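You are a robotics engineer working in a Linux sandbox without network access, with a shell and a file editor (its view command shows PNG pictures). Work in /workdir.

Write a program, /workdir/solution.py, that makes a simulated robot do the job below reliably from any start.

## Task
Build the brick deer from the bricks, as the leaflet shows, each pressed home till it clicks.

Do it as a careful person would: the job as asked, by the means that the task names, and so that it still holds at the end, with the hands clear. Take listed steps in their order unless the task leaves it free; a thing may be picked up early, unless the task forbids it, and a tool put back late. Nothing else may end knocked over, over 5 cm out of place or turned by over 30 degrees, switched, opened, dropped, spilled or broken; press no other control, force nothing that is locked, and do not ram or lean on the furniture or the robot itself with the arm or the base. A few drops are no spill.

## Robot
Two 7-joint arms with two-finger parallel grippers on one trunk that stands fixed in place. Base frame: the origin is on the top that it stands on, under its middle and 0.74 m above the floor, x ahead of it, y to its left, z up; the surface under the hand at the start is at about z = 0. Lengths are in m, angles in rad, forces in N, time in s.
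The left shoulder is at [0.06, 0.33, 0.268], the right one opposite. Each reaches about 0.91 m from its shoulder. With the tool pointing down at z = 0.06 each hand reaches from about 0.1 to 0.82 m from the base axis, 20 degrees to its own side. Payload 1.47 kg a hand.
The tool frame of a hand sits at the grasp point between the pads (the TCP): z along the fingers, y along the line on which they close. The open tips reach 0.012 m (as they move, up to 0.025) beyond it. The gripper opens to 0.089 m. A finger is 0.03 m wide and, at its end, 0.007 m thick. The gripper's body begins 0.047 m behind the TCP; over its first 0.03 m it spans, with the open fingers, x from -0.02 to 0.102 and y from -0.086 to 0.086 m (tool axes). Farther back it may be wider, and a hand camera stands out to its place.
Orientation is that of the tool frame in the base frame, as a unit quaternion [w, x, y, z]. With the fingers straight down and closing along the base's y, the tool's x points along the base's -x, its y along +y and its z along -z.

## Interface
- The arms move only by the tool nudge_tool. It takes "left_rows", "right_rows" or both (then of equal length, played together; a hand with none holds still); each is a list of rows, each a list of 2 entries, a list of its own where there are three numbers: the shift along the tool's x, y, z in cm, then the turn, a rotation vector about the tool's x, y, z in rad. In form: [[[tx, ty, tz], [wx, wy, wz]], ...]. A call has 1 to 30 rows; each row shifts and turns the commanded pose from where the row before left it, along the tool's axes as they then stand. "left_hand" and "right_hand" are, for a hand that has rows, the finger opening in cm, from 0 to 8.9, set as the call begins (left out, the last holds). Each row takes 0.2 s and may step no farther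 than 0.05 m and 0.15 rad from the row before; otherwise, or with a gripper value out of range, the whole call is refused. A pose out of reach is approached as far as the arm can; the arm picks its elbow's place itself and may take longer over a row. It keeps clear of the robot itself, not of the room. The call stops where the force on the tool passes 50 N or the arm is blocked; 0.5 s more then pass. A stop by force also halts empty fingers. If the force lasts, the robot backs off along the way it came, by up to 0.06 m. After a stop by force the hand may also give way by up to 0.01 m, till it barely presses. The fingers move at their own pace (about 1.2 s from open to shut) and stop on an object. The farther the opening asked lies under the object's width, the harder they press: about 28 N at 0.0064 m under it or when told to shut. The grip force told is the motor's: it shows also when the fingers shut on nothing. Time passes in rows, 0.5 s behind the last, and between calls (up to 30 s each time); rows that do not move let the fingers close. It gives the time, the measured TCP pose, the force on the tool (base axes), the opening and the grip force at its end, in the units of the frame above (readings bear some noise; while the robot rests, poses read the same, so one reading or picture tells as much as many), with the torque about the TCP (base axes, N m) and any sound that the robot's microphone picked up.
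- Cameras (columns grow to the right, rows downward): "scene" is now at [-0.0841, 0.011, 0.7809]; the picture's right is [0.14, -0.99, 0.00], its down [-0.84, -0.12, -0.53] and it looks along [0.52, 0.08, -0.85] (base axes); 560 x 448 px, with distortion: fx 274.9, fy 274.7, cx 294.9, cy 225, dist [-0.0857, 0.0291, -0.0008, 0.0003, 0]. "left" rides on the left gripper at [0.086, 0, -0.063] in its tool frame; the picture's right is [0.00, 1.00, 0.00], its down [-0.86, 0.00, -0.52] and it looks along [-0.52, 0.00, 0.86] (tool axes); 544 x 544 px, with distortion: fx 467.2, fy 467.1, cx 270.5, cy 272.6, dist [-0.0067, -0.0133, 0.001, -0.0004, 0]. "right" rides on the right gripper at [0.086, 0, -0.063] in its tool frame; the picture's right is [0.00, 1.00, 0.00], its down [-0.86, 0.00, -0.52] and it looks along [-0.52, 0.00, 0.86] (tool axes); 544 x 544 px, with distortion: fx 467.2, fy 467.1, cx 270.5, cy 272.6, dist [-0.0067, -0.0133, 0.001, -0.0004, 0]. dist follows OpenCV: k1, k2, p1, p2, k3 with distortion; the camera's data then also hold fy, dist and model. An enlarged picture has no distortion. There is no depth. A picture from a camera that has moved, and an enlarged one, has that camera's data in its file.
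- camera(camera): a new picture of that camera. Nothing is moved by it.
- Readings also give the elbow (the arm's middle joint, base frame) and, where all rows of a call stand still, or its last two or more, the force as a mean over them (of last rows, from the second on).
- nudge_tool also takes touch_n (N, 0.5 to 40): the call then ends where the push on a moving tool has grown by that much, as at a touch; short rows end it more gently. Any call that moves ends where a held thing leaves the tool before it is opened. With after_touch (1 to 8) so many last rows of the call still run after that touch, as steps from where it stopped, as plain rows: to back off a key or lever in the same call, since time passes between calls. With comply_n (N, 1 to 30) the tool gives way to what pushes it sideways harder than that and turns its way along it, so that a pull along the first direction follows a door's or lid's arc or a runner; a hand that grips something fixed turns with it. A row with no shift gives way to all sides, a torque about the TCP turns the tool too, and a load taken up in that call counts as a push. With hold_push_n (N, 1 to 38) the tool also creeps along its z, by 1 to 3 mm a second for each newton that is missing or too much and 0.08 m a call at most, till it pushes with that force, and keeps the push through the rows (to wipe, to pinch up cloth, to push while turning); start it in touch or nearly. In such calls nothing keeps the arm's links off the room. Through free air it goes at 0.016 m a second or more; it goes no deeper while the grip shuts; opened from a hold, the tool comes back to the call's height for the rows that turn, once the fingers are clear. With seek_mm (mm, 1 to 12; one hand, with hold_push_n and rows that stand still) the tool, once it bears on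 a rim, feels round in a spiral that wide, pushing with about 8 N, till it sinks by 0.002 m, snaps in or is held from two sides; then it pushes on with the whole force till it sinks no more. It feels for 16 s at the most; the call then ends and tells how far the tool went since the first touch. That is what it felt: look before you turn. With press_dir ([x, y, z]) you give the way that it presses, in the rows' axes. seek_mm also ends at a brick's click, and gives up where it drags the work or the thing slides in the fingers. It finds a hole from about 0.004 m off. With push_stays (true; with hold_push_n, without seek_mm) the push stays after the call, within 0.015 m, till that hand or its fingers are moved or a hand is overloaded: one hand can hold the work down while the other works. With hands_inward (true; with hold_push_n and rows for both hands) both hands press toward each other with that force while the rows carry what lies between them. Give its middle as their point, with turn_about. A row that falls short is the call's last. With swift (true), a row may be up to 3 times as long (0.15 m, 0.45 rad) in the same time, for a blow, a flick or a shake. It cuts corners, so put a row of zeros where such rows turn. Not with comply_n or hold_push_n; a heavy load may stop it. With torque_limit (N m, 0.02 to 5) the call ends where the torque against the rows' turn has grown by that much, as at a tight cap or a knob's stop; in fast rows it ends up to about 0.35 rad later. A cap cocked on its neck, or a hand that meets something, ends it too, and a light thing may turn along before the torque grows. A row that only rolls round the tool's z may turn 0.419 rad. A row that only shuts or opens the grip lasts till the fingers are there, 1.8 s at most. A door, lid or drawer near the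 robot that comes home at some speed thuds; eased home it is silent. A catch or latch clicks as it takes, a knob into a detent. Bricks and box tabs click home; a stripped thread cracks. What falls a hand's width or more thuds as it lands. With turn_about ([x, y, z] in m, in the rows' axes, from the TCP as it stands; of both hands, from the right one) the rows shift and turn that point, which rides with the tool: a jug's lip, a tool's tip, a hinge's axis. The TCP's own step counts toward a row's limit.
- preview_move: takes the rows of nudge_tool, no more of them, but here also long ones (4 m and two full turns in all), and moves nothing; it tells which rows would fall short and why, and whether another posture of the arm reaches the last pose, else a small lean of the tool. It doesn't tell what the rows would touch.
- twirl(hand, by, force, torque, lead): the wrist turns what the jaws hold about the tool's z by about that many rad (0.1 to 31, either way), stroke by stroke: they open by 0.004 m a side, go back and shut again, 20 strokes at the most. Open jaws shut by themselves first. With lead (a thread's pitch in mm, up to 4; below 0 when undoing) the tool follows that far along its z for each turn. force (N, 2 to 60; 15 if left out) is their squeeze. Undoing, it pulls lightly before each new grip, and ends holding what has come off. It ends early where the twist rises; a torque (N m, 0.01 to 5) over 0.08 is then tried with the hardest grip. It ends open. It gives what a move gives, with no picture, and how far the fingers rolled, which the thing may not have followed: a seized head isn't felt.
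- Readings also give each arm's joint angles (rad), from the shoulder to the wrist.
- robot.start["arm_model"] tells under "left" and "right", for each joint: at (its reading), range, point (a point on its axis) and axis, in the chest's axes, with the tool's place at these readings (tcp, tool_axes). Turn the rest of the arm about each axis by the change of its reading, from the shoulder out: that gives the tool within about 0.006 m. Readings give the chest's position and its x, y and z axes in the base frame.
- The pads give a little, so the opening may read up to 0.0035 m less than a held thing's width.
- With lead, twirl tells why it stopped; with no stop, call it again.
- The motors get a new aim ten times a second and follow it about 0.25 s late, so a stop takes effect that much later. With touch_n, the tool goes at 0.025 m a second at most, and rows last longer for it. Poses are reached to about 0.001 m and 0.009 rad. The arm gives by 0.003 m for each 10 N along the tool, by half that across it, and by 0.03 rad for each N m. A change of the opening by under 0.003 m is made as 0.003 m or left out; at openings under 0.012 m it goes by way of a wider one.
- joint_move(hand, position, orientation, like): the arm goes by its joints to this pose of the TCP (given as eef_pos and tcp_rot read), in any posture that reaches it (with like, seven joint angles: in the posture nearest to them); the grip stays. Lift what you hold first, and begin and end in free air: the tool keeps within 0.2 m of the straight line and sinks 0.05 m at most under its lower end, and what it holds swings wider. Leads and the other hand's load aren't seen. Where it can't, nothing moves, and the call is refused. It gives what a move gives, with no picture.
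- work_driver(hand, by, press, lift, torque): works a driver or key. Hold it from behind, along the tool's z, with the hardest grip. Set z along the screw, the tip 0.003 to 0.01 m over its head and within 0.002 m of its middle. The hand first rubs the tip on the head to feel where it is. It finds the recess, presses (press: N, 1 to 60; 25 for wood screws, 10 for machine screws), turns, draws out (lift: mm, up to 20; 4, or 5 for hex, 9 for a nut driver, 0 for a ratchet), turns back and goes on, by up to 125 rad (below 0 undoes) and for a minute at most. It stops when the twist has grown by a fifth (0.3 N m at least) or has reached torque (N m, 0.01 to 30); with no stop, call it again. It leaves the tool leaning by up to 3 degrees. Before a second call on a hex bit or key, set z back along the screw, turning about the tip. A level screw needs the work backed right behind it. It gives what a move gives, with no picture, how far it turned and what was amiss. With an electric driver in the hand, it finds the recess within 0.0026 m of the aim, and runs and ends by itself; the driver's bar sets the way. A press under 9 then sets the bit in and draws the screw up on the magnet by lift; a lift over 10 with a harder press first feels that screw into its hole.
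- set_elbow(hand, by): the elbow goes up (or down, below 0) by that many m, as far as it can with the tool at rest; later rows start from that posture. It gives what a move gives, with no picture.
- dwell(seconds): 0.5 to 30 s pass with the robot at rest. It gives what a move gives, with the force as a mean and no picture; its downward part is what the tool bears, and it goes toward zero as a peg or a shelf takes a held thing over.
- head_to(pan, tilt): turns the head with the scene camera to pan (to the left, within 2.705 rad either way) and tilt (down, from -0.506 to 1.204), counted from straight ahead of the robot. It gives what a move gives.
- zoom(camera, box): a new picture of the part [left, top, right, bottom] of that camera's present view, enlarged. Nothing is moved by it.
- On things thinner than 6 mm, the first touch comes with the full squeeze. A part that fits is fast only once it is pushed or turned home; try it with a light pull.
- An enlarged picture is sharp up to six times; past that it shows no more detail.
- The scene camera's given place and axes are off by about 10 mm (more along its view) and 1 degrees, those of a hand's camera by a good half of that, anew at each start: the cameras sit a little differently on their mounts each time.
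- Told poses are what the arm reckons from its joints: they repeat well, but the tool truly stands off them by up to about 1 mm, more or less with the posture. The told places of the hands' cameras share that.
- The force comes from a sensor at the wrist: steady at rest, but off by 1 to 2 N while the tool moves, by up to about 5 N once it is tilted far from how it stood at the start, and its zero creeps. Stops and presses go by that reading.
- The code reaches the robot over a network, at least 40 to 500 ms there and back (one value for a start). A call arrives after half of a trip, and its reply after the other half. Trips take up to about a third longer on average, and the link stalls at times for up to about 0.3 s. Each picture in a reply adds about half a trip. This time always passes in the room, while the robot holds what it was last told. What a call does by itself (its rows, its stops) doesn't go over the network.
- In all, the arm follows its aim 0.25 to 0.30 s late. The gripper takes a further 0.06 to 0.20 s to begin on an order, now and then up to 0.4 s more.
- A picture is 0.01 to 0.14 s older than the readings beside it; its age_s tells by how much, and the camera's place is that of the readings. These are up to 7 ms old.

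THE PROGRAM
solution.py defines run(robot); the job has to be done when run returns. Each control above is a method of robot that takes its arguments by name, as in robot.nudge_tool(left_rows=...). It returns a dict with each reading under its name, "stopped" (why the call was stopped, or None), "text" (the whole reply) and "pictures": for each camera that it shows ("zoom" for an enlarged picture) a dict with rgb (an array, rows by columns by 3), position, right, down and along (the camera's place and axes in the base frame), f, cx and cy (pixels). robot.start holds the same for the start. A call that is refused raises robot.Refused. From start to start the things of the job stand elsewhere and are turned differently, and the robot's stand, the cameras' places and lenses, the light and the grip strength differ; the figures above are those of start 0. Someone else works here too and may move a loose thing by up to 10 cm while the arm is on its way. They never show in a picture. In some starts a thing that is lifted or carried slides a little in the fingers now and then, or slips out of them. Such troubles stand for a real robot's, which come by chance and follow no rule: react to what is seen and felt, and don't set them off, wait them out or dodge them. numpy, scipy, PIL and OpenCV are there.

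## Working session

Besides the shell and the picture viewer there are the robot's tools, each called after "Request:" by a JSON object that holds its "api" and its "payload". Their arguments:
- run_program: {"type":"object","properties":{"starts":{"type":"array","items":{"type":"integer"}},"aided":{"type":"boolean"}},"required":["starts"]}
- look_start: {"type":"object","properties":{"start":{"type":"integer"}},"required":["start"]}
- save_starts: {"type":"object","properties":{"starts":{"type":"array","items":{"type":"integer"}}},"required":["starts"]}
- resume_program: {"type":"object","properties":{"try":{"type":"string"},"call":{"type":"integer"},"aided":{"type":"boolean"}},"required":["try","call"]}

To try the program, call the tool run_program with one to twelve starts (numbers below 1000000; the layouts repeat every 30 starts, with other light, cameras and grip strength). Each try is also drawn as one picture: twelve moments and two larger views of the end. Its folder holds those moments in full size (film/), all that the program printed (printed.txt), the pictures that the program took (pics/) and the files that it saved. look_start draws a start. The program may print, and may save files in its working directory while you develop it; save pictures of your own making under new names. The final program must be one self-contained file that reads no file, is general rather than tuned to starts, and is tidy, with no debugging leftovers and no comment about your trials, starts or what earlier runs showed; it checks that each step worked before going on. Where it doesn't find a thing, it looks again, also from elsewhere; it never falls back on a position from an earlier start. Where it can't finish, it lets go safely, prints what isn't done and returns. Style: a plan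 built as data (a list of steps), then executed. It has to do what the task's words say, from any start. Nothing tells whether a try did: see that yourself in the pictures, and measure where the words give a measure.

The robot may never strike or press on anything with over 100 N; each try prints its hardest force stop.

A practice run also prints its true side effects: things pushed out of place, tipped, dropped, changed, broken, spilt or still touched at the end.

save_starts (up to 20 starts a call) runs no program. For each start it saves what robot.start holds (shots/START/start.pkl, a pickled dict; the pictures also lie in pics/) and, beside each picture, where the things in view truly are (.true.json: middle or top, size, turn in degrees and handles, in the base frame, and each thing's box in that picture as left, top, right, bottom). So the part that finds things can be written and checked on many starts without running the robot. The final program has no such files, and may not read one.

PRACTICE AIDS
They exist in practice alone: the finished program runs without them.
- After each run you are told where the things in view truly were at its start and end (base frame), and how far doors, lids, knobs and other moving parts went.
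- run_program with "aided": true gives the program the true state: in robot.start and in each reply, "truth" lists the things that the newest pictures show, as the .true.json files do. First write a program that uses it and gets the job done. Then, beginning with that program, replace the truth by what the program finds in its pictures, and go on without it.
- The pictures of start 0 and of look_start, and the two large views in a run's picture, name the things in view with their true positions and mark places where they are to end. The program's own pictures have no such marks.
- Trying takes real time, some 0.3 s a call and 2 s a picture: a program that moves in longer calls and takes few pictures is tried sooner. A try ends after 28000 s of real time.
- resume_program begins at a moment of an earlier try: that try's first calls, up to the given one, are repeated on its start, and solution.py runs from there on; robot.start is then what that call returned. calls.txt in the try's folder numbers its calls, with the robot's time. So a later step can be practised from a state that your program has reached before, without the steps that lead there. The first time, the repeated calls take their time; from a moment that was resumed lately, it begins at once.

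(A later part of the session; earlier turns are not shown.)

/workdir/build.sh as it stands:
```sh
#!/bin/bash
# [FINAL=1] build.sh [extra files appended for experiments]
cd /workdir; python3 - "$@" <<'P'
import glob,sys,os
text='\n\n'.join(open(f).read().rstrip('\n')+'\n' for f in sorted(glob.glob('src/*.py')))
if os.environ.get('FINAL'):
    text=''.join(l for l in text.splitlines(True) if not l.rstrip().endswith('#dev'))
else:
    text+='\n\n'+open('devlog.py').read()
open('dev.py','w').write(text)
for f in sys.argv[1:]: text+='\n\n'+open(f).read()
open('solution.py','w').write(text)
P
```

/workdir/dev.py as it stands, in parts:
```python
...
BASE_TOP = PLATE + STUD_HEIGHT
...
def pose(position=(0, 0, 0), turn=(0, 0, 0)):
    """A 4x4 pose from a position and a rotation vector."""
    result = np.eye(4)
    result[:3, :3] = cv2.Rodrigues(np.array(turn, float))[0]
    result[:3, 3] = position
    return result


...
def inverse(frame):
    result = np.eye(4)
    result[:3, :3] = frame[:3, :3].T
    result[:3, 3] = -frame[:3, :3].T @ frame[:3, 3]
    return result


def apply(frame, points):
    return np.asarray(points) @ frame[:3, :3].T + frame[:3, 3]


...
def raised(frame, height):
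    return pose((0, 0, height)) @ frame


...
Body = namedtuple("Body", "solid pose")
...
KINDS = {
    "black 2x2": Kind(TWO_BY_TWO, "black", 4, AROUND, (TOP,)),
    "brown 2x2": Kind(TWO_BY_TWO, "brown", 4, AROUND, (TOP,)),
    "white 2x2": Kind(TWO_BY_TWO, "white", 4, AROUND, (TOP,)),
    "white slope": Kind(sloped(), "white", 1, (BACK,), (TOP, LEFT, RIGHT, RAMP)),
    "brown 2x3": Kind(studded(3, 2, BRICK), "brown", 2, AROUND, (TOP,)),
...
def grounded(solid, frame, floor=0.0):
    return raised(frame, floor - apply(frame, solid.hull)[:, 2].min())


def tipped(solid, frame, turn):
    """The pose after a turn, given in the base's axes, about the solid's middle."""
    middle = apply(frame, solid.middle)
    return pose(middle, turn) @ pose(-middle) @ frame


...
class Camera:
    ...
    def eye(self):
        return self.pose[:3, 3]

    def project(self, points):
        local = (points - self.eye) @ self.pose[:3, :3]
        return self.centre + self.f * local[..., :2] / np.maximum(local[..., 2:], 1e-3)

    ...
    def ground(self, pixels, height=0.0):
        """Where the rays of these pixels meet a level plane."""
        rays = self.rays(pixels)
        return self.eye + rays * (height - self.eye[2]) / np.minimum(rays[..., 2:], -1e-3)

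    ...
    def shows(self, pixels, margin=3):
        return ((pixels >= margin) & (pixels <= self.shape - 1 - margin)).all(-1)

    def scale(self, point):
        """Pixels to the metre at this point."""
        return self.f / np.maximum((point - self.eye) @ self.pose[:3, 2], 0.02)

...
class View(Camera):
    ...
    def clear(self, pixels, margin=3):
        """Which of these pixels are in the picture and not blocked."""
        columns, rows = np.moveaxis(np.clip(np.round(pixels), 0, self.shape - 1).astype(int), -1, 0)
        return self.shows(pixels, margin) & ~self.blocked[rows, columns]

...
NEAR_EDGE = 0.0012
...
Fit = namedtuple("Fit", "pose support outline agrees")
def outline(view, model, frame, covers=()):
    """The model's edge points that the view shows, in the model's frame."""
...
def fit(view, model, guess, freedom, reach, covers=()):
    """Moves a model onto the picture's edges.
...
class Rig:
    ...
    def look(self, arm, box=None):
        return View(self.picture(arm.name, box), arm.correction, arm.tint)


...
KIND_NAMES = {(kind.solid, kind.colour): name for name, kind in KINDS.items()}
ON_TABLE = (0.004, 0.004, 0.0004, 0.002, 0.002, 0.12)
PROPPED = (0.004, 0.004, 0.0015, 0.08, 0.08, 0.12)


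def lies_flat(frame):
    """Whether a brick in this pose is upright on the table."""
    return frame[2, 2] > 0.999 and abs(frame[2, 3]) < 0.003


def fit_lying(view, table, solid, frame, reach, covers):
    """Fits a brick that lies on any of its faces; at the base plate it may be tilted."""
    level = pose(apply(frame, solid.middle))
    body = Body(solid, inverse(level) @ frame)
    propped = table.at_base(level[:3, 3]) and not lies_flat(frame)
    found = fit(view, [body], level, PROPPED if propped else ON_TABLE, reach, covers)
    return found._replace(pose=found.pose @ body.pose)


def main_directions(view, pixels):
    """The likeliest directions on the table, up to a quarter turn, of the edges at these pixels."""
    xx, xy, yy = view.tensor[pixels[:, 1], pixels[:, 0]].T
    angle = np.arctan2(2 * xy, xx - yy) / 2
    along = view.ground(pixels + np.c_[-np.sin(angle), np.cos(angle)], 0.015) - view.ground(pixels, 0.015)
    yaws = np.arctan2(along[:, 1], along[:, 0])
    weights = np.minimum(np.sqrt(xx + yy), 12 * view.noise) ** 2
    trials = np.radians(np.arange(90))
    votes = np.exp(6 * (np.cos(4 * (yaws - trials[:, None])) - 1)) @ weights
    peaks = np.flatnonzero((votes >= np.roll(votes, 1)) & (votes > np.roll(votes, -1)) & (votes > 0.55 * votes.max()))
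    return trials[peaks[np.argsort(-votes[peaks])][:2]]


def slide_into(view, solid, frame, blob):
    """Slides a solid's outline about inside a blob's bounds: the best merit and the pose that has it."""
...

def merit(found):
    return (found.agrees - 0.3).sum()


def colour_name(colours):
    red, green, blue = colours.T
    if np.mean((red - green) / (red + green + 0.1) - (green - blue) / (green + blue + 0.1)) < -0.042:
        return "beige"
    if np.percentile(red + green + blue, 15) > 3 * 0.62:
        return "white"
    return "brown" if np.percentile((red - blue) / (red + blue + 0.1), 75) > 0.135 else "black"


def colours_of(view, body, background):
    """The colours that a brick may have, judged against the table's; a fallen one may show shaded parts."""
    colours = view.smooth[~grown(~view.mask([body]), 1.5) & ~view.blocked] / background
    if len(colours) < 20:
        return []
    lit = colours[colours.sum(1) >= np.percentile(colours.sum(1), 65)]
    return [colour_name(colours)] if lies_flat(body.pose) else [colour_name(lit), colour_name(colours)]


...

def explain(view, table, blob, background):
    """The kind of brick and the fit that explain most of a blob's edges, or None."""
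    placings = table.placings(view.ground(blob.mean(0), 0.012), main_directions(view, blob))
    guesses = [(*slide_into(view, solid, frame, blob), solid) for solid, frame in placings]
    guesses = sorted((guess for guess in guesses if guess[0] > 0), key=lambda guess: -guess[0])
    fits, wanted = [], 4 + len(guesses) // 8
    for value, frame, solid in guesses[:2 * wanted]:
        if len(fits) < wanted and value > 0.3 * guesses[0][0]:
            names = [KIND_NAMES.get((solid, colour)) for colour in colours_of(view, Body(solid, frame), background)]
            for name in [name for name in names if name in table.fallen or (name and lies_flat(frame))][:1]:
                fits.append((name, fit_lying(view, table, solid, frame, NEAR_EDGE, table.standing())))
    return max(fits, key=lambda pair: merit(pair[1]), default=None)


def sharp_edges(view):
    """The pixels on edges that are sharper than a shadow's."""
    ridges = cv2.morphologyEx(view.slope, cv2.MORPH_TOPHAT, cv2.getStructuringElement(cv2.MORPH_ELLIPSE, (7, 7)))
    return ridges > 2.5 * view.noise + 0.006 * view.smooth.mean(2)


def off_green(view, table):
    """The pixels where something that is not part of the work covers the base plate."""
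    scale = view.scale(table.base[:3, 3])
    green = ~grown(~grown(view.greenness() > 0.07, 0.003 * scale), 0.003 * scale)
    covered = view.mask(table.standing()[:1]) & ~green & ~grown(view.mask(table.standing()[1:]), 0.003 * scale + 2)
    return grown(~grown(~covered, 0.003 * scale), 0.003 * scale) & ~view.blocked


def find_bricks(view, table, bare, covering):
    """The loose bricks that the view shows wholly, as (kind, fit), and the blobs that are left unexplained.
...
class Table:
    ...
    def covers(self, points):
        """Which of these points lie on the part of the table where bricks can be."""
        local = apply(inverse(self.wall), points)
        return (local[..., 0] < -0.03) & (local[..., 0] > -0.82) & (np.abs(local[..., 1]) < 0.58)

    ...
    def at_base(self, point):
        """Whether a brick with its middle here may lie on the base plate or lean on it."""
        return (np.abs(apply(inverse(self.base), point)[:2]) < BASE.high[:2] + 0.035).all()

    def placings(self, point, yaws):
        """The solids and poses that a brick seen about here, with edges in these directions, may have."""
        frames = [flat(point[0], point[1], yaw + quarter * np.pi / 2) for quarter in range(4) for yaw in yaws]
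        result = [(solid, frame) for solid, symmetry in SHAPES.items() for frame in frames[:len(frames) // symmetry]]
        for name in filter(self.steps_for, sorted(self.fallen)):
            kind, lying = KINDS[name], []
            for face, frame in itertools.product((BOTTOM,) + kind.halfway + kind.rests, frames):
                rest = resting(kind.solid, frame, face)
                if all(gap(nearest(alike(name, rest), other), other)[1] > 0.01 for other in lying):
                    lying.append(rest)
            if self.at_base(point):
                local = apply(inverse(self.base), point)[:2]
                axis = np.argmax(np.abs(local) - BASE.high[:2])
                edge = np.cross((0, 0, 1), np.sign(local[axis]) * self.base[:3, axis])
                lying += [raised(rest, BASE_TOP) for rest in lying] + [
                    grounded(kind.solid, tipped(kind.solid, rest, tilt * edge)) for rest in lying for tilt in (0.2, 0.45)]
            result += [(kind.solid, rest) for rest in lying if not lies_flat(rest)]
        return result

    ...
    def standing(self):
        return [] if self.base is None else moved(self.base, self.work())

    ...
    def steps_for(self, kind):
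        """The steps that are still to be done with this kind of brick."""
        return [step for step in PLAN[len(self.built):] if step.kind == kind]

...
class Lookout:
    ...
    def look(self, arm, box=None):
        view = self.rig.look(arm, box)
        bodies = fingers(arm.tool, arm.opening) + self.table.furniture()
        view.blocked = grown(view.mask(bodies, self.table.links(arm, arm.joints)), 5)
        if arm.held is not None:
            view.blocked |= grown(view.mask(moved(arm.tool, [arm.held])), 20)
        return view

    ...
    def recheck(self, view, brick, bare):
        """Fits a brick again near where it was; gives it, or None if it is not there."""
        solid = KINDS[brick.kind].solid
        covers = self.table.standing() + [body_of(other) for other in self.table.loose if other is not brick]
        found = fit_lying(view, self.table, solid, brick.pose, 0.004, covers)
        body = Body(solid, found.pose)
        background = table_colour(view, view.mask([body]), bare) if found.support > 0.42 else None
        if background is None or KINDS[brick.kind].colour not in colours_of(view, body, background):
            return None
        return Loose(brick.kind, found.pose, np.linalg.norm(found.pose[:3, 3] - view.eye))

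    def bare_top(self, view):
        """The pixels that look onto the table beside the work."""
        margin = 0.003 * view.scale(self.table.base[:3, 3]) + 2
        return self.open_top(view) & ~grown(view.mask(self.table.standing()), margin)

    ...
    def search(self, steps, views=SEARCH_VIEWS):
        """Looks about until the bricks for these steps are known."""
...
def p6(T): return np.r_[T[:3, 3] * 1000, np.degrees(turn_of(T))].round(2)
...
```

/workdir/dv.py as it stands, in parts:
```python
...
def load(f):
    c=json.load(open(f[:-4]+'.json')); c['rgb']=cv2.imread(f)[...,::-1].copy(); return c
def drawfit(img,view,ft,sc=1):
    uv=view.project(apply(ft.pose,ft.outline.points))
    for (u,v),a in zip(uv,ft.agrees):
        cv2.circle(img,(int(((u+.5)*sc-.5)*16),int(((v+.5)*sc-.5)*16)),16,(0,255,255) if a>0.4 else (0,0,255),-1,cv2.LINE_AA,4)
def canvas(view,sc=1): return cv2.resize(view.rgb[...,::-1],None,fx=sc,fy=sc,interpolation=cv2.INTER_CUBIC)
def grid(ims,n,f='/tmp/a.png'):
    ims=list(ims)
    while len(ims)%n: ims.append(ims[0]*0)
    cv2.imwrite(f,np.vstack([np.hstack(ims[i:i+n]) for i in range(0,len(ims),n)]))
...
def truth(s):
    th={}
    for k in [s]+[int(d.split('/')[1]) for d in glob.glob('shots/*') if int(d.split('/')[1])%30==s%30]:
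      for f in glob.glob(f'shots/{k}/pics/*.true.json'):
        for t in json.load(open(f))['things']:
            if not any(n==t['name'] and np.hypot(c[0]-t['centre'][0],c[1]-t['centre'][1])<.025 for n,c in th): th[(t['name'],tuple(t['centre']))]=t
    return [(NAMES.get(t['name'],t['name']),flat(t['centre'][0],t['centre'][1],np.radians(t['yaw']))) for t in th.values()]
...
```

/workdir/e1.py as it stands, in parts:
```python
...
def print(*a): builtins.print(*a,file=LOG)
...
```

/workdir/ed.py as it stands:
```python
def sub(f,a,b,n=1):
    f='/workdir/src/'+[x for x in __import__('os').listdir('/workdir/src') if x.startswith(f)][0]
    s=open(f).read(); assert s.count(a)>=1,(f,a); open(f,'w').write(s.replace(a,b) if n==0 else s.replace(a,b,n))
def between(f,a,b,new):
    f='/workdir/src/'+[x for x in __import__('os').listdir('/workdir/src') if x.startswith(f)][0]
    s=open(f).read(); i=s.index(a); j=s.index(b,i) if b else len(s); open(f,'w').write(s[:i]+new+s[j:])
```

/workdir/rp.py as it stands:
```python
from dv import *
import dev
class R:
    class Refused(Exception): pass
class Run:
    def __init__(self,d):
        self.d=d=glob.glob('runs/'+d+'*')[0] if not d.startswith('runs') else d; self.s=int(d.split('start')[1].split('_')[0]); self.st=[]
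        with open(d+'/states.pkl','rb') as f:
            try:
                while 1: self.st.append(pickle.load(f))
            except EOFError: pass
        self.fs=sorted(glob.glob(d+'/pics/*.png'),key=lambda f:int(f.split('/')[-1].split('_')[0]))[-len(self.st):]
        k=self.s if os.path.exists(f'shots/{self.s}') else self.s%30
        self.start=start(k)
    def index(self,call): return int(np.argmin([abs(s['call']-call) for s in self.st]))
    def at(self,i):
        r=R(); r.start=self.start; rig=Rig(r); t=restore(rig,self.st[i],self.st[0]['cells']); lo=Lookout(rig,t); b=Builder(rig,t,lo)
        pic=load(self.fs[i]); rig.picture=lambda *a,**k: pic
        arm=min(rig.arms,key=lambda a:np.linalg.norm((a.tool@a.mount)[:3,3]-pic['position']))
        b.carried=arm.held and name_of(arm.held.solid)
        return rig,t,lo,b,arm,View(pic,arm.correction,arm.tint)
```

```bash
cd /workdir; cat src/45_rig.py; cat devlog.py; cat an.py
```

```text
# ---------------------------------------------------------------- the robot's controls

STILL = [[0.0, 0.0, 0.0], [0.0, 0.0, 0.0]]
WIDE_OPEN = 0.089


class Setback(Exception):
    """Something did not go as planned; the step may be tried again."""


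class Refusal(Setback):
    """The robot has refused a call and not moved."""


class BaseMoved(Setback):
    """The base plate has to be found again."""


class Rig:
    """Calls the robot's controls and keeps the arms' state up to date."""

    def __init__(self, robot):
        self.robot = robot
        self.arms = [Arm(name, robot.start) for name in ("left", "right")]
        self.sounds = Counter()
        self.calls = 0  #dev

    def other(self, arm):
        return self.arms[1 - self.arms.index(arm)]

    def call(self, control, **arguments):
        try:
            reply = getattr(self.robot, control)(**arguments)
        except self.robot.Refused as refusal:
            raise Refusal(f"{control} was refused: {refusal}") from refusal
        self.calls += 1  #dev
        for arm in self.arms:
            arm.read(reply)
        heard = " ".join(line for line in reply["text"].splitlines() if line.startswith("heard"))
        self.sounds.update(re.findall("click|pop", heard))
        log("   HEARD", self.calls, control, reply["stopped"], [line for line in reply["text"].split("\n") if "heard" in line]) if "heard" in reply["text"] or reply["stopped"] else 0  #dev
        return reply

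    def play(self, arm, rows, opening=None, **options):
        if opening is not None:
            options[arm.name + "_hand"] = float(np.clip(100 * opening, 0, 100 * WIDE_OPEN))
        return self.call("nudge_tool", **{arm.name + "_rows": rows}, **options)

    def glide(self, arm, goal, step=0.04, rest=2, **options):
        """Moves the tool in a straight line."""
        distance, angle = gap(arm.tool, goal)
        count = min(int(max(distance / step, angle / 0.12)) + 1, 30 - rest)
        turn = turn_of(inverse(arm.tool) @ goal) / count
        shift = 100 * (goal[:3, 3] - arm.tool[:3, 3]) / count
        rows = [[((arm.tool @ pose(turn=i * turn))[:3, :3].T @ shift).tolist(), turn.tolist()] for i in range(count)]
        return self.play(arm, rows + [STILL] * rest, **options)

    def shift(self, arm, shift, turn=(0, 0, 0), step=0.002, **options):
        """Shifts and turns the tool a little, in the base's axes."""
        goal = pose(turn=turn) @ arm.tool
        goal[:3, 3] = arm.tool[:3, 3] + shift
        arm.ordered = arm.ordered + np.r_[shift, turn]
        return self.glide(arm, goal, step, **options)

    def bear(self, arm, spot, change):
        """Changes the force on the tool while it stays over a spot; the arm would else give way sideways."""
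        give = arm.give(change)
        return self.shift(arm, (spot - arm.tool[:3, 3]) * (0.5, 0.5, 0) - give[:3], -give[3:], 0.001)

    def set_fingers(self, arm, opening):
        return self.play(arm, [STILL] * 2, opening)

    def swing(self, arm, joints):
        """Moves the joints in a straight line, in pieces short enough for the robot to keep to it.

        Tells whether the robot took that way.
        """
        pieces = int(np.abs(joints - arm.joints)[:6].max()) + 1
        for posture in np.linspace(arm.joints, joints, pieces + 1)[1:]:
            tool = arm.tools(posture[None])[0]
            x, y, z, w = Rotation.from_matrix(tool[:3, :3]).as_quat().tolist()
            try:
                reply = self.call("joint_move", hand=arm.name, position=tool[:3, 3].tolist(),
                                  orientation=[w, x, y, z], like=posture.tolist())
            except Refusal:
                log("REFUSED", arm.joints, posture, tool[:3, 3])  #dev
                return False
            if reply["stopped"]:
                raise Setback(f"the {arm.name} arm was stopped: {reply['stopped']}")
        return True

    def picture(self, camera, box=None):
        self.calls += 1  #dev
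        dump(self)  #dev
        if box is None:
            return self.robot.camera(camera=camera)["pictures"][camera]
        return self.robot.zoom(camera=camera, box=[int(edge) for edge in box])["pictures"]["zoom"]

    def look(self, arm, box=None):
        return View(self.picture(arm.name, box), arm.correction, arm.tint)
import time, os
np.set_printoptions(precision=4, suppress=True, linewidth=200)
LOG = []
PICS = [3]
def p6(T): return np.r_[T[:3, 3] * 1000, np.degrees(turn_of(T))].round(2)
def log(*a):
    if not LOG: LOG.append(open('log.txt' if __name__ != 'dev' else '/tmp/log.txt', 'w'))
    print(*a, file=LOG[0], flush=True)
import pickle
SOLIDS = {k: v.solid for k, v in KINDS.items()}
def name_of(solid): return [k for k, v in SOLIDS.items() if v is solid][0]
def dump(rig):
    t = getattr(rig, 'table', None)
    if t is None or not LOG or __name__ == 'dev': return
    rig.shots = getattr(rig, 'shots', 0) + 1
    st = dict(call=rig.calls, arms=[{k: getattr(a, k) for k in 'tool joints opening force correction tint mount'.split()} for a in rig.arms],
              held=[a.held and (name_of(a.held.solid), a.held.pose) for a in rig.arms], built=len(t.built), fallen=set(t.fallen), loose=[tuple(b) for b in t.loose],
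              table={k: getattr(t, k) for k in 'leaflet wall cups base'.split()}, cells=np.float32(t.cells) if rig.shots == 1 else None, interest=np.float16(t.interest))
    with open('states.pkl', 'ab') as f: pickle.dump(st, f)
def restore(rig, st, cells):
    t = Table(rig, st['table']['leaflet'], st['table']['wall'], st['table']['cups']); t.__dict__.update(st['table'])
    t.fallen = set(st.get('fallen', ()))
    t.cells, t.interest, t.patience = np.float64(cells), np.float64(st['interest']) + 1e-6, np.ones(len(cells))
    t.built = [Body(KINDS[s.kind].solid, seat_of(s)) for s in PLAN[:st['built']]]; t.loose = [Loose(*b) for b in st['loose']]
    for a, d, h in zip(rig.arms, st['arms'], st['held']):
        a.__dict__.update(d); a.held = h and Body(SOLIDS[h[0]], h[1])
    return t
import re,sys,glob
for d in sys.argv[1:]:
  for f in sorted(glob.glob(f'runs/{d}*/log.txt')):
    name='';out=[];goes=0;last=None
    for l in open(f):
        l=l.rstrip()
        m=None
        if l.startswith('STEP'):
            if goes>2: out.append(f'{name}: {goes} goes')
            goes=0; name=l[5:].split(' call')[0][:14]+'@'+l.split()[-1]
        elif l.startswith('  touch'): goes+=1
        elif l.startswith('SETBACK'): m=l[8:70]
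        elif 'HEARD' in l and ("['heard: click']" not in l or 'stopped' in l): m=l.split()[1]+' '+l[l.index('['):]
        elif l.startswith('   ease') and 'False' in l: m='noclick '+l.split(']')[-1]
        elif l.startswith('  confirm') and float(l.split()[-1])<0.6: m=l.strip()
        elif l.startswith(' lay') or l.startswith('  LOST') or l.startswith('  creep'): m=re.sub(r'\s+',' ',l.strip())[:48]
        if m and m!=last: out.append(f'{name}: {m}'); last=m
    if goes>2: out.append(f'{name}: {goes} goes')
    print(f.split('/')[1]); [print('   ',o) for o in out[:25]]
```

```bash
cd /workdir; python3 an.py 026_start8 026_start1; python3 - <<'P'
from rp import *
# last near views of the stuck bricks in the forced-drop runs
cases=[('026_start0',(0.645,-0.033,0.017)),('026_start22',(0.21,0.001,0.019)),('026_start3',(0.582,-0.085,0.017)),('026_start29',(0.855,-0.01,0.016))]
ims=[]
for d,p in cases:
    r=Run('runs/'+d); got=0
    for i in range(len(r.st)-1,0,-1):
        if 'zoom' in r.fs[i] or 'scene' in r.fs[i]: continue
        pic=load(r.fs[i])
        if np.linalg.norm(np.array(pic['position'])-p)>0.33: continue
        rig,t,lo,b,arm,v=r.at(i)
        uv=v.project(np.array(p))
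        if not v.shows(uv,60): continue
        s=v.scale(np.array(p)); h=int(0.06*s)
        im=cv2.getRectSubPix(v.rgb[...,::-1].copy(),(2*h,2*h),tuple(map(float,uv))); im=cv2.resize(im,(300,300),interpolation=cv2.INTER_CUBIC)
        cv2.putText(im,f'{d[4:]} {i}',(3,15),0,0.5,(0,0,255)); ims.append(im); got+=1
        if got==4: break
    while len(ims)%4: ims.append(np.zeros((300,300,3),np.uint8))
grid(ims,4)
P
```

```text
026_start8
    front hoof@71: lay [ 416.87 -109.14 0. -0. 0. -45. ] (0, 0, -1)
    front hoof@71: 91 []
    body@228: noclick  0.85 False
    tail@360: lay [ 416.87 -109.14 0. 0. 0. 45. ] (0, 0, -1) 0
    tail@360: 376 []
    right antler's@592: 627 ['heard: pop']
    left antler's @632: lay [ 416.87 -109.14 0. 0. 0. 45. ] (0, 0, -1) -
    left antler's @632: 648 []
    right antler's@690: 7 goes
026_start10
    tail@226: 242 []
    tail@226: creep stopped [ 0.5 -0.1 0.3] [-0.51 -0.37 -6.22
    tail@226: the right hand was stopped on its way down
    tail@242: lay [407.41 63.91 0. 0. -0. 44.63] (0, 0, -1) -0
    tail@242: 249 []
    tail@252: the white slope is not where it was
    tail@258: noclick  0.35 False
    chest@325: lay [407.41 63.91 0. 0. 0. 90. ] (0, 0, -1) -0.5
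    neck@390: lay [ 407.41 63.91 0. 0. -0. -180. ] (0, 0, -1) 
    brow@491: lay [407.41 63.91 0. 0. 0. 0. ] (0, 0, -1) 0.25
    brow@491: 505 []
    right antler's@546: 5 goes
    left antler's @685: no beige 1x4 plate is to be found
    left antler's @733: lay [407.41 63.91 0. 0. 0. 135. ] (0, 0, -1) -0.
026_start13
    hind hoof@28: lay [ 268.35 1.3 0. 0. -0. -135. ] (0, 0, -1) -0
    hind hoof@28: 46 []
    hind hoof@49: 3 goes
    tail@259: lay [348.94 80.71 0. 0. 0. 90. ] (0, 0, -1) 1.0
    tail@259: 279 []
    tail@282: the white slope is not where it was
    chest@338: lay [268.35 1.3 0. -0. 0. -45. ] (0, 0, -1) 0.5
    chest@338: 353 []
    brow@476: there is no clear way for the left arm
    right antler's@579: 3 goes
026_start17
    hind hoof@26: confirm 177 0.59
    front hoof@63: confirm 177 0.56
    tail@241: lay [506.83 86.38 0. 0. 0. 135. ] (0, 0, -1) -0.
    tail@241: 267 []
    neck@344: 3 goes
    head@390: lay [386.92 126.65 0. 0. 0. 90. ] (0, 0, -1) 0.2
    head@390: 405 []
    brow@450: lay [386.92 126.65 0. 0. -0. -45. ] (0, 0, -1) -
    brow@450: 466 []
    brow@469: 482 ['heard: thud']
    brow@469: the left arm was stopped: stopped (left hand): the held thing 
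    brow@482: LOST at [ 389.5 -35.7 219.4 131.18 -122.92 0.36]
    brow@482: lay [ 386.92 126.65 10.55 -166.3 -68.88 0. ] (0,
    brow@504: lay [392.19 126.65 15.75 69.28 -69.28 -69.28] (0
    brow@504: 521 []
    brow@524: lay [ 386.92 126.65 0. -0. 0. -135. ] (0, 0, -1)
    brow@524: 541 []
    left antler's @624: 656 ['heard: pop']
    right antler's@661: 3 goes
    left antler's @704: lay [386.92 126.65 0. -0. 0. 90. ] (0, 0, -1) -0
    left antler's @704: 719 []
```

View /tmp/a.png

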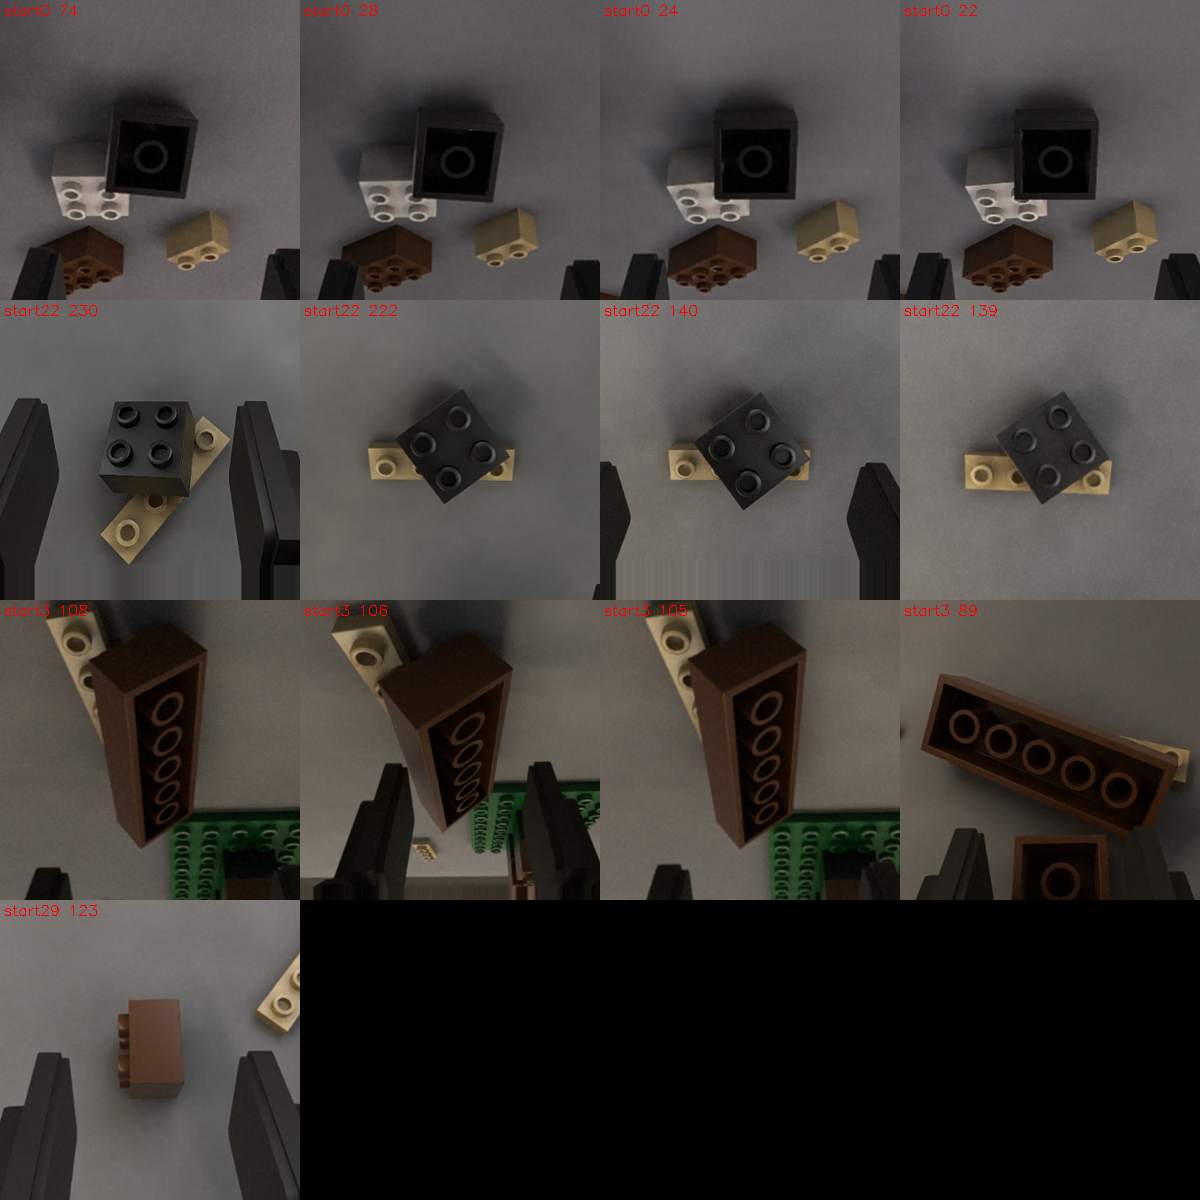

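```bash
cd /workdir; grep -n "STEP\|SETBACK" runs/026_start29/log.txt | tail -42 | cut -c1-100 | awk 'NR%1==0' | head -24; python3 - <<'P'
from rp import *
r=Run('runs/026_start29')
for i in (121,122,123,124):
    print(i,r.fs[i],r.st[i]['call'],r.st[i]['fallen'],[(k,p6(p)) for k,p,d in r.st[i]['loose'] if k=='brown 2x2'])
rig,t,lo,b,arm,v=r.at(123)
v=lo.look(arm); bare=lo.bare_top(v)
p=np.array([0.855,-0.01,0.016]); print(apply(inverse(t.wall),p), t.covers(p), [np.linalg.norm((p-a.shoulder)[:2]) for a in rig.arms])
f,l=find_bricks(v,t,bare,off_green(v,t))
print([(k,p6(x.pose),x.support) for k,x in f],[len(x) for x in l])
im=canvas(v,1); im[~bare]//=2
for k,x in f: drawfit(im,v,x)
cv2.imwrite('/tmp/a.png',im)
P
```

```text
359:STEP tail call 430
368:SETBACK test drop
369:STEP tail call 446
399:STEP tail call 488
435:STEP chest call 526
443:SETBACK test drop
444:STEP chest call 539
459:STEP chest call 563
470:STEP chest call 584
528:STEP neck call 641
533:SETBACK the brown 2x2 is not where it was
534:STEP neck call 648
564:SETBACK no brown 2x2 is to be found
565:STEP neck call 681
594:SETBACK no brown 2x2 is to be found
595:STEP neck call 709
626:SETBACK no brown 2x2 is to be found
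627:STEP neck call 743
660:SETBACK no brown 2x2 is to be found
661:STEP neck call 779
693:SETBACK no brown 2x2 is to be found
694:STEP neck call 813
724:SETBACK no brown 2x2 is to be found
725:STEP neck call 845
121 runs/026_start29/pics/695_zoom.png 637 {'white slope', 'white 2x2', 'black 2x2', 'brown 2x6', 'brown 2x2'} [('brown 2x2', array([852.3 , -19.06,  15.74, -54.04,  77.73,  54.05]))]
122 runs/026_start29/pics/699_right.png 641 {'white slope', 'white 2x2', 'black 2x2', 'brown 2x6', 'brown 2x2'} [('brown 2x2', array([852.3 , -19.06,  15.74, -54.04,  77.73,  54.05]))]
123 runs/026_start29/pics/706_left.png 648 {'white slope', 'white 2x2', 'black 2x2', 'brown 2x6', 'brown 2x2'} [('brown 2x2', array([852.3 , -19.06,  15.74, -54.04,  77.73,  54.05]))]
124 runs/026_start29/pics/713_right.png 654 {'white slope', 'white 2x2', 'black 2x2', 'brown 2x6', 'brown 2x2'} []
[-0.4614  0.2537  0.016 ] True [np.float64(0.8645611661415287), np.float64(0.8568932313888352)]
[('beige 1x4 plate', array([865.98, -93.25,   0.  ,  -0.  ,   0.  , 119.16]), 0.8416143630980949), ('white 2x2', array([850.86, -20.32,  15.78, -54.47,  77.53,  54.49]), 0.8715219273547309)] []
```

```bash
cd /workdir
cp -r src src_026; cat ed.py; cat t7.py; cat drops.py | head -30
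```

```text
def sub(f,a,b,n=1):
    f='/workdir/src/'+[x for x in __import__('os').listdir('/workdir/src') if x.startswith(f)][0]
    s=open(f).read(); assert s.count(a)>=1,(f,a); open(f,'w').write(s.replace(a,b) if n==0 else s.replace(a,b,n))
def between(f,a,b,new):
    f='/workdir/src/'+[x for x in __import__('os').listdir('/workdir/src') if x.startswith(f)][0]
    s=open(f).read(); i=s.index(a); j=s.index(b,i) if b else len(s); open(f,'w').write(s[:i]+new+s[j:])
from drops import *
import dev
ims=[];T=0
which=int(sys.argv[1])
for run in sys.argv[2:]:
    fallen=set()
    for r,kind,place,lean,shot in drops(run):
        rig,t,lo,b,arm,_=r.at(shot+which); fallen.add(kind); t.fallen=set(fallen); t.loose=[]; t.built=[]
        v=lo.look(arm); t0=time.time()
        found,left=find_bricks(v,t,lo.bare_top(v),off_green(v,t)); T=time.time()-t0
        im=canvas(v,2)
        for k,f in found:
            s=KINDS[k].solid; o=outline(v,[Body(s,np.eye(4))],f.pose); drawfit(im,v,Fit(f.pose,0,o,np.ones(len(o.points))),2)
            u=v.project(f.pose[:3,3])*2; cv2.putText(im,f'{k} {f.support:.2f}',(int(u[0])-50,int(u[1])+50),0,.55,(255,255,0),2)
        for bl in left: cv2.rectangle(im,tuple(map(int,bl.min(0)*2)),tuple(map(int,bl.max(0)*2)),(0,0,255),2)
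        ps=[v.project(f.pose[:3,3]) for k,f in found if k==kind]+[bl.mean(0) for bl in left]+[np.array((272,272))]
        c=min(ps[:-1] or ps,key=lambda p:np.linalg.norm(p-v.project(place)))*2; h=[150,220,260][which]
        x,y=np.clip(c,h,1088-h).astype(int); im=cv2.resize(im[y-h:y+h,x-h:x+h],(270,270),interpolation=cv2.INTER_AREA)
        cv2.putText(im,f'{r.s} {kind} #{shot} {T:.1f}s',(3,12),0,.42,(0,255,255)); ims.append(im)
grid(ims,6)
from rp import *
def drops(run):
    r=Run(run); out=[]
    for l in open(r.d+'/log.txt'):
        if l.startswith('DROP'):
            kind=l[5:l.index(' [')]; place=np.array(l[l.index('[')+1:l.index(']')].split(),float); w=l.split()
            out.append((r,kind,place,float(w[-4]),int(w[-1])))
    return out
if __name__=='__main__':
    ims=[]
    for run in sys.argv[1:]:
        for r,kind,place,lean,shot in drops(run):
            im=cv2.imread(r.fs[min(shot+1,len(r.fs)-1)])[60:420,92:452]; im=cv2.resize(im,(270,270),interpolation=cv2.INTER_AREA)
            cv2.putText(im,f'{r.s} {kind} {lean} #{shot}',(3,12),0,.42,(0,255,255)); ims.append(im)
    grid(ims,6); print(len(ims))
```

```bash
cd /workdir; python3 - <<'P'
from ed import *
between('55','def fit_lying','def main_directions','''def fit_lying(view, solid, frame, reach, covers):
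    """Fits a brick that lies on any of its faces; unless it is upright on the table, it may be tilted."""
    level = pose(apply(frame, solid.middle))
    body = Body(solid, inverse(level) @ frame)
    found = fit(view, [body], level, ON_TABLE if lies_flat(frame) else PROPPED, reach, covers)
    return found._replace(pose=found.pose @ body.pose)


''')
sub('55','''PROPPED = (0.004, 0.004, 0.0015, 0.08, 0.08, 0.12)
''','''PROPPED = (0.004, 0.004, 0.001, 0.06, 0.06, 0.12)
TILTS = np.array(list(itertools.product((0, -1, 1), (0, -1, 1), (0, -0.5, 0.5))))
''')
sub('55','''def merit(found):''','''def propped_up(view, solid, frame, floor):
    """Tilts a pose, in ever finer steps, to where it fits best: the brick may lean on something or lie on it."""
    for step in (0.3, 0.2, 0.1, 0.05):
        bounds = view.project(apply(frame, solid.hull))
        trials = [grounded(solid, tipped(solid, frame, step * turn), floor) for turn in TILTS]
        frame = max((slide_into(view, solid, trial, bounds) for trial in trials), key=lambda pair: pair[0])[1]
    return frame


def merit(found):''')
between('55','def colour_name','def colours_of','''def colour_name(colours):
    red, green, blue = colours.T
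    if np.mean((red - green) / (red + green + 0.1) - (green - blue) / (green + blue + 0.1)) < -0.042:
        return "beige"
    warmth = (red - blue) / (red + blue + 0.1)
    if np.percentile(red + green + blue, 15) > 3 * 0.62 and np.median(warmth) < 0.12:
        return "white"
    return "brown" if np.percentile(warmth, 75) > 0.135 else "black"


''')
between('55','def explain','def sharp_edges','''def likely_bricks(view, table, blob, background):
    """The likeliest kinds and poses for a brick in a blob; only a kind that has been dropped may be tumbled."""
    placings = table.placings(view.ground(blob.mean(0), 0.012), main_directions(view, blob))
    guesses = [(*slide_into(view, solid, frame, blob), solid) for solid, frame in placings]
    guesses = sorted((guess for guess in guesses if guess[0] > 0), key=lambda guess: -guess[0])
    result, wanted = [], 4 + len(guesses) // 8
    for value, frame, solid in guesses[:2 * wanted]:
        if len(result) < wanted and value > 0.3 * guesses[0][0]:
            names = [KIND_NAMES.get((solid, colour)) for colour in colours_of(view, Body(solid, frame), background)]
            result += [(name, frame) for name in names if table.steps_for(name) and (name in table.fallen or lies_flat(frame))][:1]
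    return result


def explain(view, table, blob, background):
    """The kind of brick and the fit that explain most of a blob's edges, or None."""

    def best_fit(guesses):
        fits = [(name, fit_lying(view, KINDS[name].solid, frame, NEAR_EDGE, table.standing())) for name, frame in guesses]
        return max(fits, key=lambda pair: merit(pair[1]), default=None)

    guesses = likely_bricks(view, table, blob, background)
    best = best_fit(guesses)
    if best is None or best[1].support > 0.75 or np.linalg.norm(best[1].pose[:3, 3] - view.eye) > 0.35:
        return best
    fallen = [guess for guess in guesses if guess[0] in table.fallen][:4]
    other = best_fit((name, propped_up(view, KINDS[name].solid, frame, floor)) for name, frame in fallen for floor in (0, BASE_TOP))
    return other if other is not None and merit(other[1]) > 1.2 * merit(best[1]) + 2 else best


''')
between('60','            if self.at_base(point):\n                local','            result += [(kind.solid, rest)','''            lying += [raised(rest, BASE_TOP) for rest in lying if self.at_base(point)]
''')
sub('65','fit_lying(view, self.table, solid,','fit_lying(view, solid,')
P
./build.sh; cat > t19.py <<'P'
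from rp import *
cases=[('026_start0',(0.645,-0.033,0.017),(74,28,24,22)),('026_start22',(0.21,0.001,0.019),(230,222,140,139)),('026_start3',(0.582,-0.085,0.017),(108,106,105,89))]
ims=[]
for d,p,shots in cases:
    r=Run('runs/'+d); p=np.array(p)
    for i in shots:
        rig,t,lo,b,arm,v=r.at(i); v=lo.look(arm); t0=time.time()
        found,left=find_bricks(v,t,lo.bare_top(v),off_green(v,t)); T=time.time()-t0
        im=canvas(v,2)
        for k,f in found:
            drawfit(im,v,f,2); m=apply(f.pose,KINDS[k].solid.middle)
            if np.linalg.norm(m-p)<0.06: print(d,i,k,round(f.support,2),(1000*m).round(0),f.pose[2,:3].round(2),'low',round(1000*apply(f.pose,KINDS[k].solid.hull)[:,2].min()),round(T,1),round(np.linalg.norm(m-v.eye),2))
        for bl in left: cv2.rectangle(im,tuple(map(int,bl.min(0)*2)),tuple(map(int,bl.max(0)*2)),(0,0,255),2)
        uv=v.project(p)*2; h=int(0.06*v.scale(p)*2)
        im=cv2.resize(cv2.getRectSubPix(im,(2*h,2*h),tuple(map(float,uv))),(280,280),interpolation=cv2.INTER_AREA); ims.append(im)
grid(ims,4)
print([len([1 for n,_ in truth(s) if n in KINDS]) for s in range(30)], {n for s in range(30) for n,_ in truth(s)}-set(KINDS))
P
python3 t19.py
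```

```text
026_start22 222 black 2x2 0.85 [212.   0.  18.] [-0.25  0.22  0.94] low 0 0.8 0.16
026_start22 139 black 2x2 0.72 [211.   1.  17.] [-0.19  0.22  0.96] low 0 0.8 0.17
026_start3 108 brown 2x2 0.49 [576. -65.  16.] [-1.    0.02 -0.09] low -1 2.2 0.19
026_start3 105 brown 2x2 0.54 [ 577. -104.   29.] [-0.99 -0.13 -0.1 ] low 10 1.8 0.16
[14, 14, 14, 14, 14, 14, 14, 14, 13, 14, 14, 14, 14, 14, 14, 14, 14, 14, 14, 14, 14, 14, 14, 14, 14, 14, 14, 14, 14, 14] {'base', 'plastic cup', 'leaflet'}
```

View /tmp/a.png

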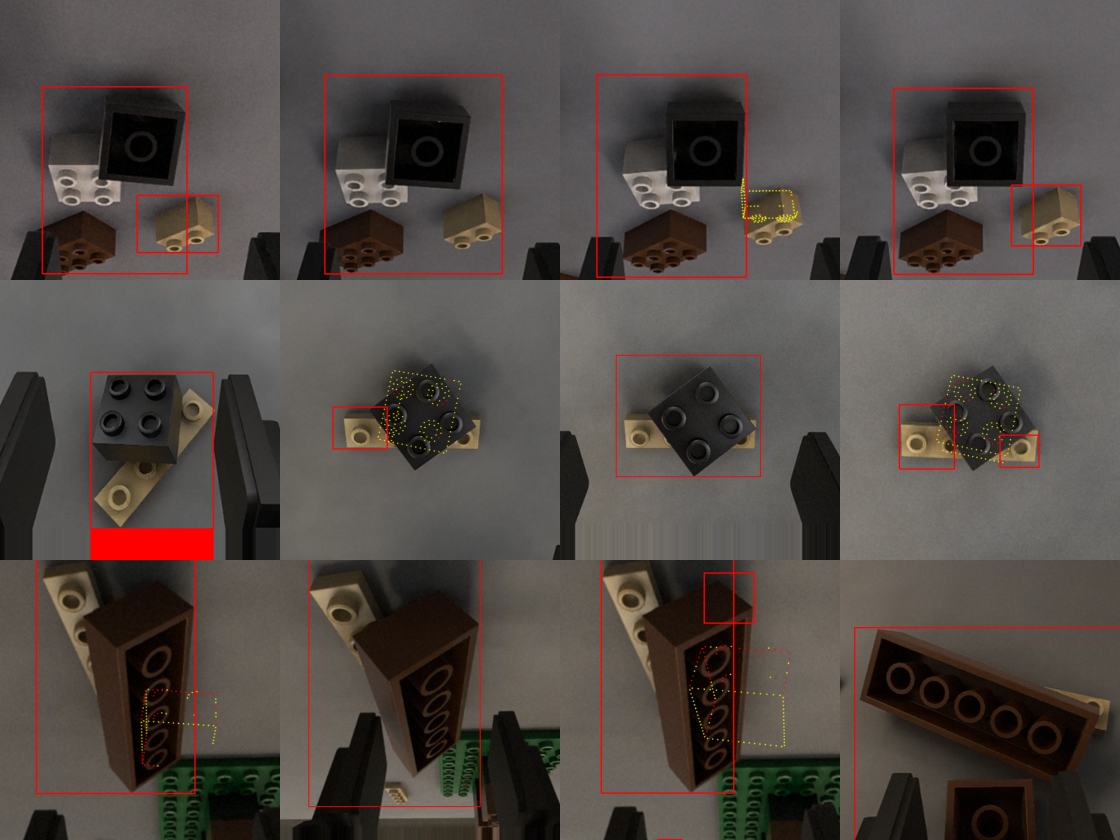

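```bash
cd /workdir; cat > t19.py <<'P'
from rp import *
cases=[('026_start0',(0.645,-0.033,0.017)),('026_start22',(0.21,0.001,0.019)),('026_start3',(0.582,-0.085,0.017))]
ims=[]
for d,p in cases:
    r=Run('runs/'+d); p=np.array(p); got=0; eyes=[]
    for i in range(len(r.st)-1,{'026_start0':18,'026_start22':130,'026_start3':80}[d],-1):
        if 'zoom' in r.fs[i] or 'scene' in r.fs[i]: continue
        e=np.array(json.load(open(r.fs[i][:-4]+'.json'))['position'])
        if not 0.15<np.linalg.norm(e-p)<0.36 or any(np.linalg.norm(e-o)<0.04 for o in eyes): continue
        rig,t,lo,b,arm,v=r.at(i); v=lo.look(arm); t0=time.time()
        if not v.clear(v.project(p),40): continue
        eyes.append(e)
        found,left=find_bricks(v,t,lo.bare_top(v),off_green(v,t)); T=time.time()-t0
        im=canvas(v,2)
        for k,f in found:
            s=KINDS[k].solid; o=outline(v,[Body(s,np.eye(4))],f.pose); drawfit(im,v,Fit(f.pose,0,o,np.ones(len(o.points))),2); m=apply(f.pose,s.middle)
            if np.linalg.norm(m-p)<0.04: print(d[4:],i,k,round(f.support,2),(1000*m).round(0),f.pose[2,:3].round(2),'low',round(1000*apply(f.pose,s.hull)[:,2].min()),round(T,1),round(np.linalg.norm(m-v.eye),2))
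        for bl in left: cv2.rectangle(im,tuple(map(int,bl.min(0)*2)),tuple(map(int,bl.max(0)*2)),(0,0,255),2)
        uv=v.project(p)*2; h=int(0.06*v.scale(p)*2)
        im=cv2.resize(cv2.getRectSubPix(im,(2*h,2*h),tuple(map(float,uv))),(230,230),interpolation=cv2.INTER_AREA); cv2.putText(im,f'{i} {np.linalg.norm(e-p):.2f}',(3,12),0,.42,(0,255,255)); ims.append(im); got+=1
        if got==6: break
    while len(ims)%6: ims.append(np.zeros((230,230,3),np.uint8))
grid(ims,6)
P
python3 t19.py
```

```text
start22 222 black 2x2 0.85 [212.   0.  18.] [-0.25  0.22  0.94] low 0 0.8 0.16
start3 108 brown 2x2 0.49 [576. -65.  16.] [-1.    0.02 -0.09] low -1 2.1 0.19
start3 88 brown 2x6 0.89 [580. -85.  16.] [-0.    0.55 -0.83] low -1 1.7 0.21
```

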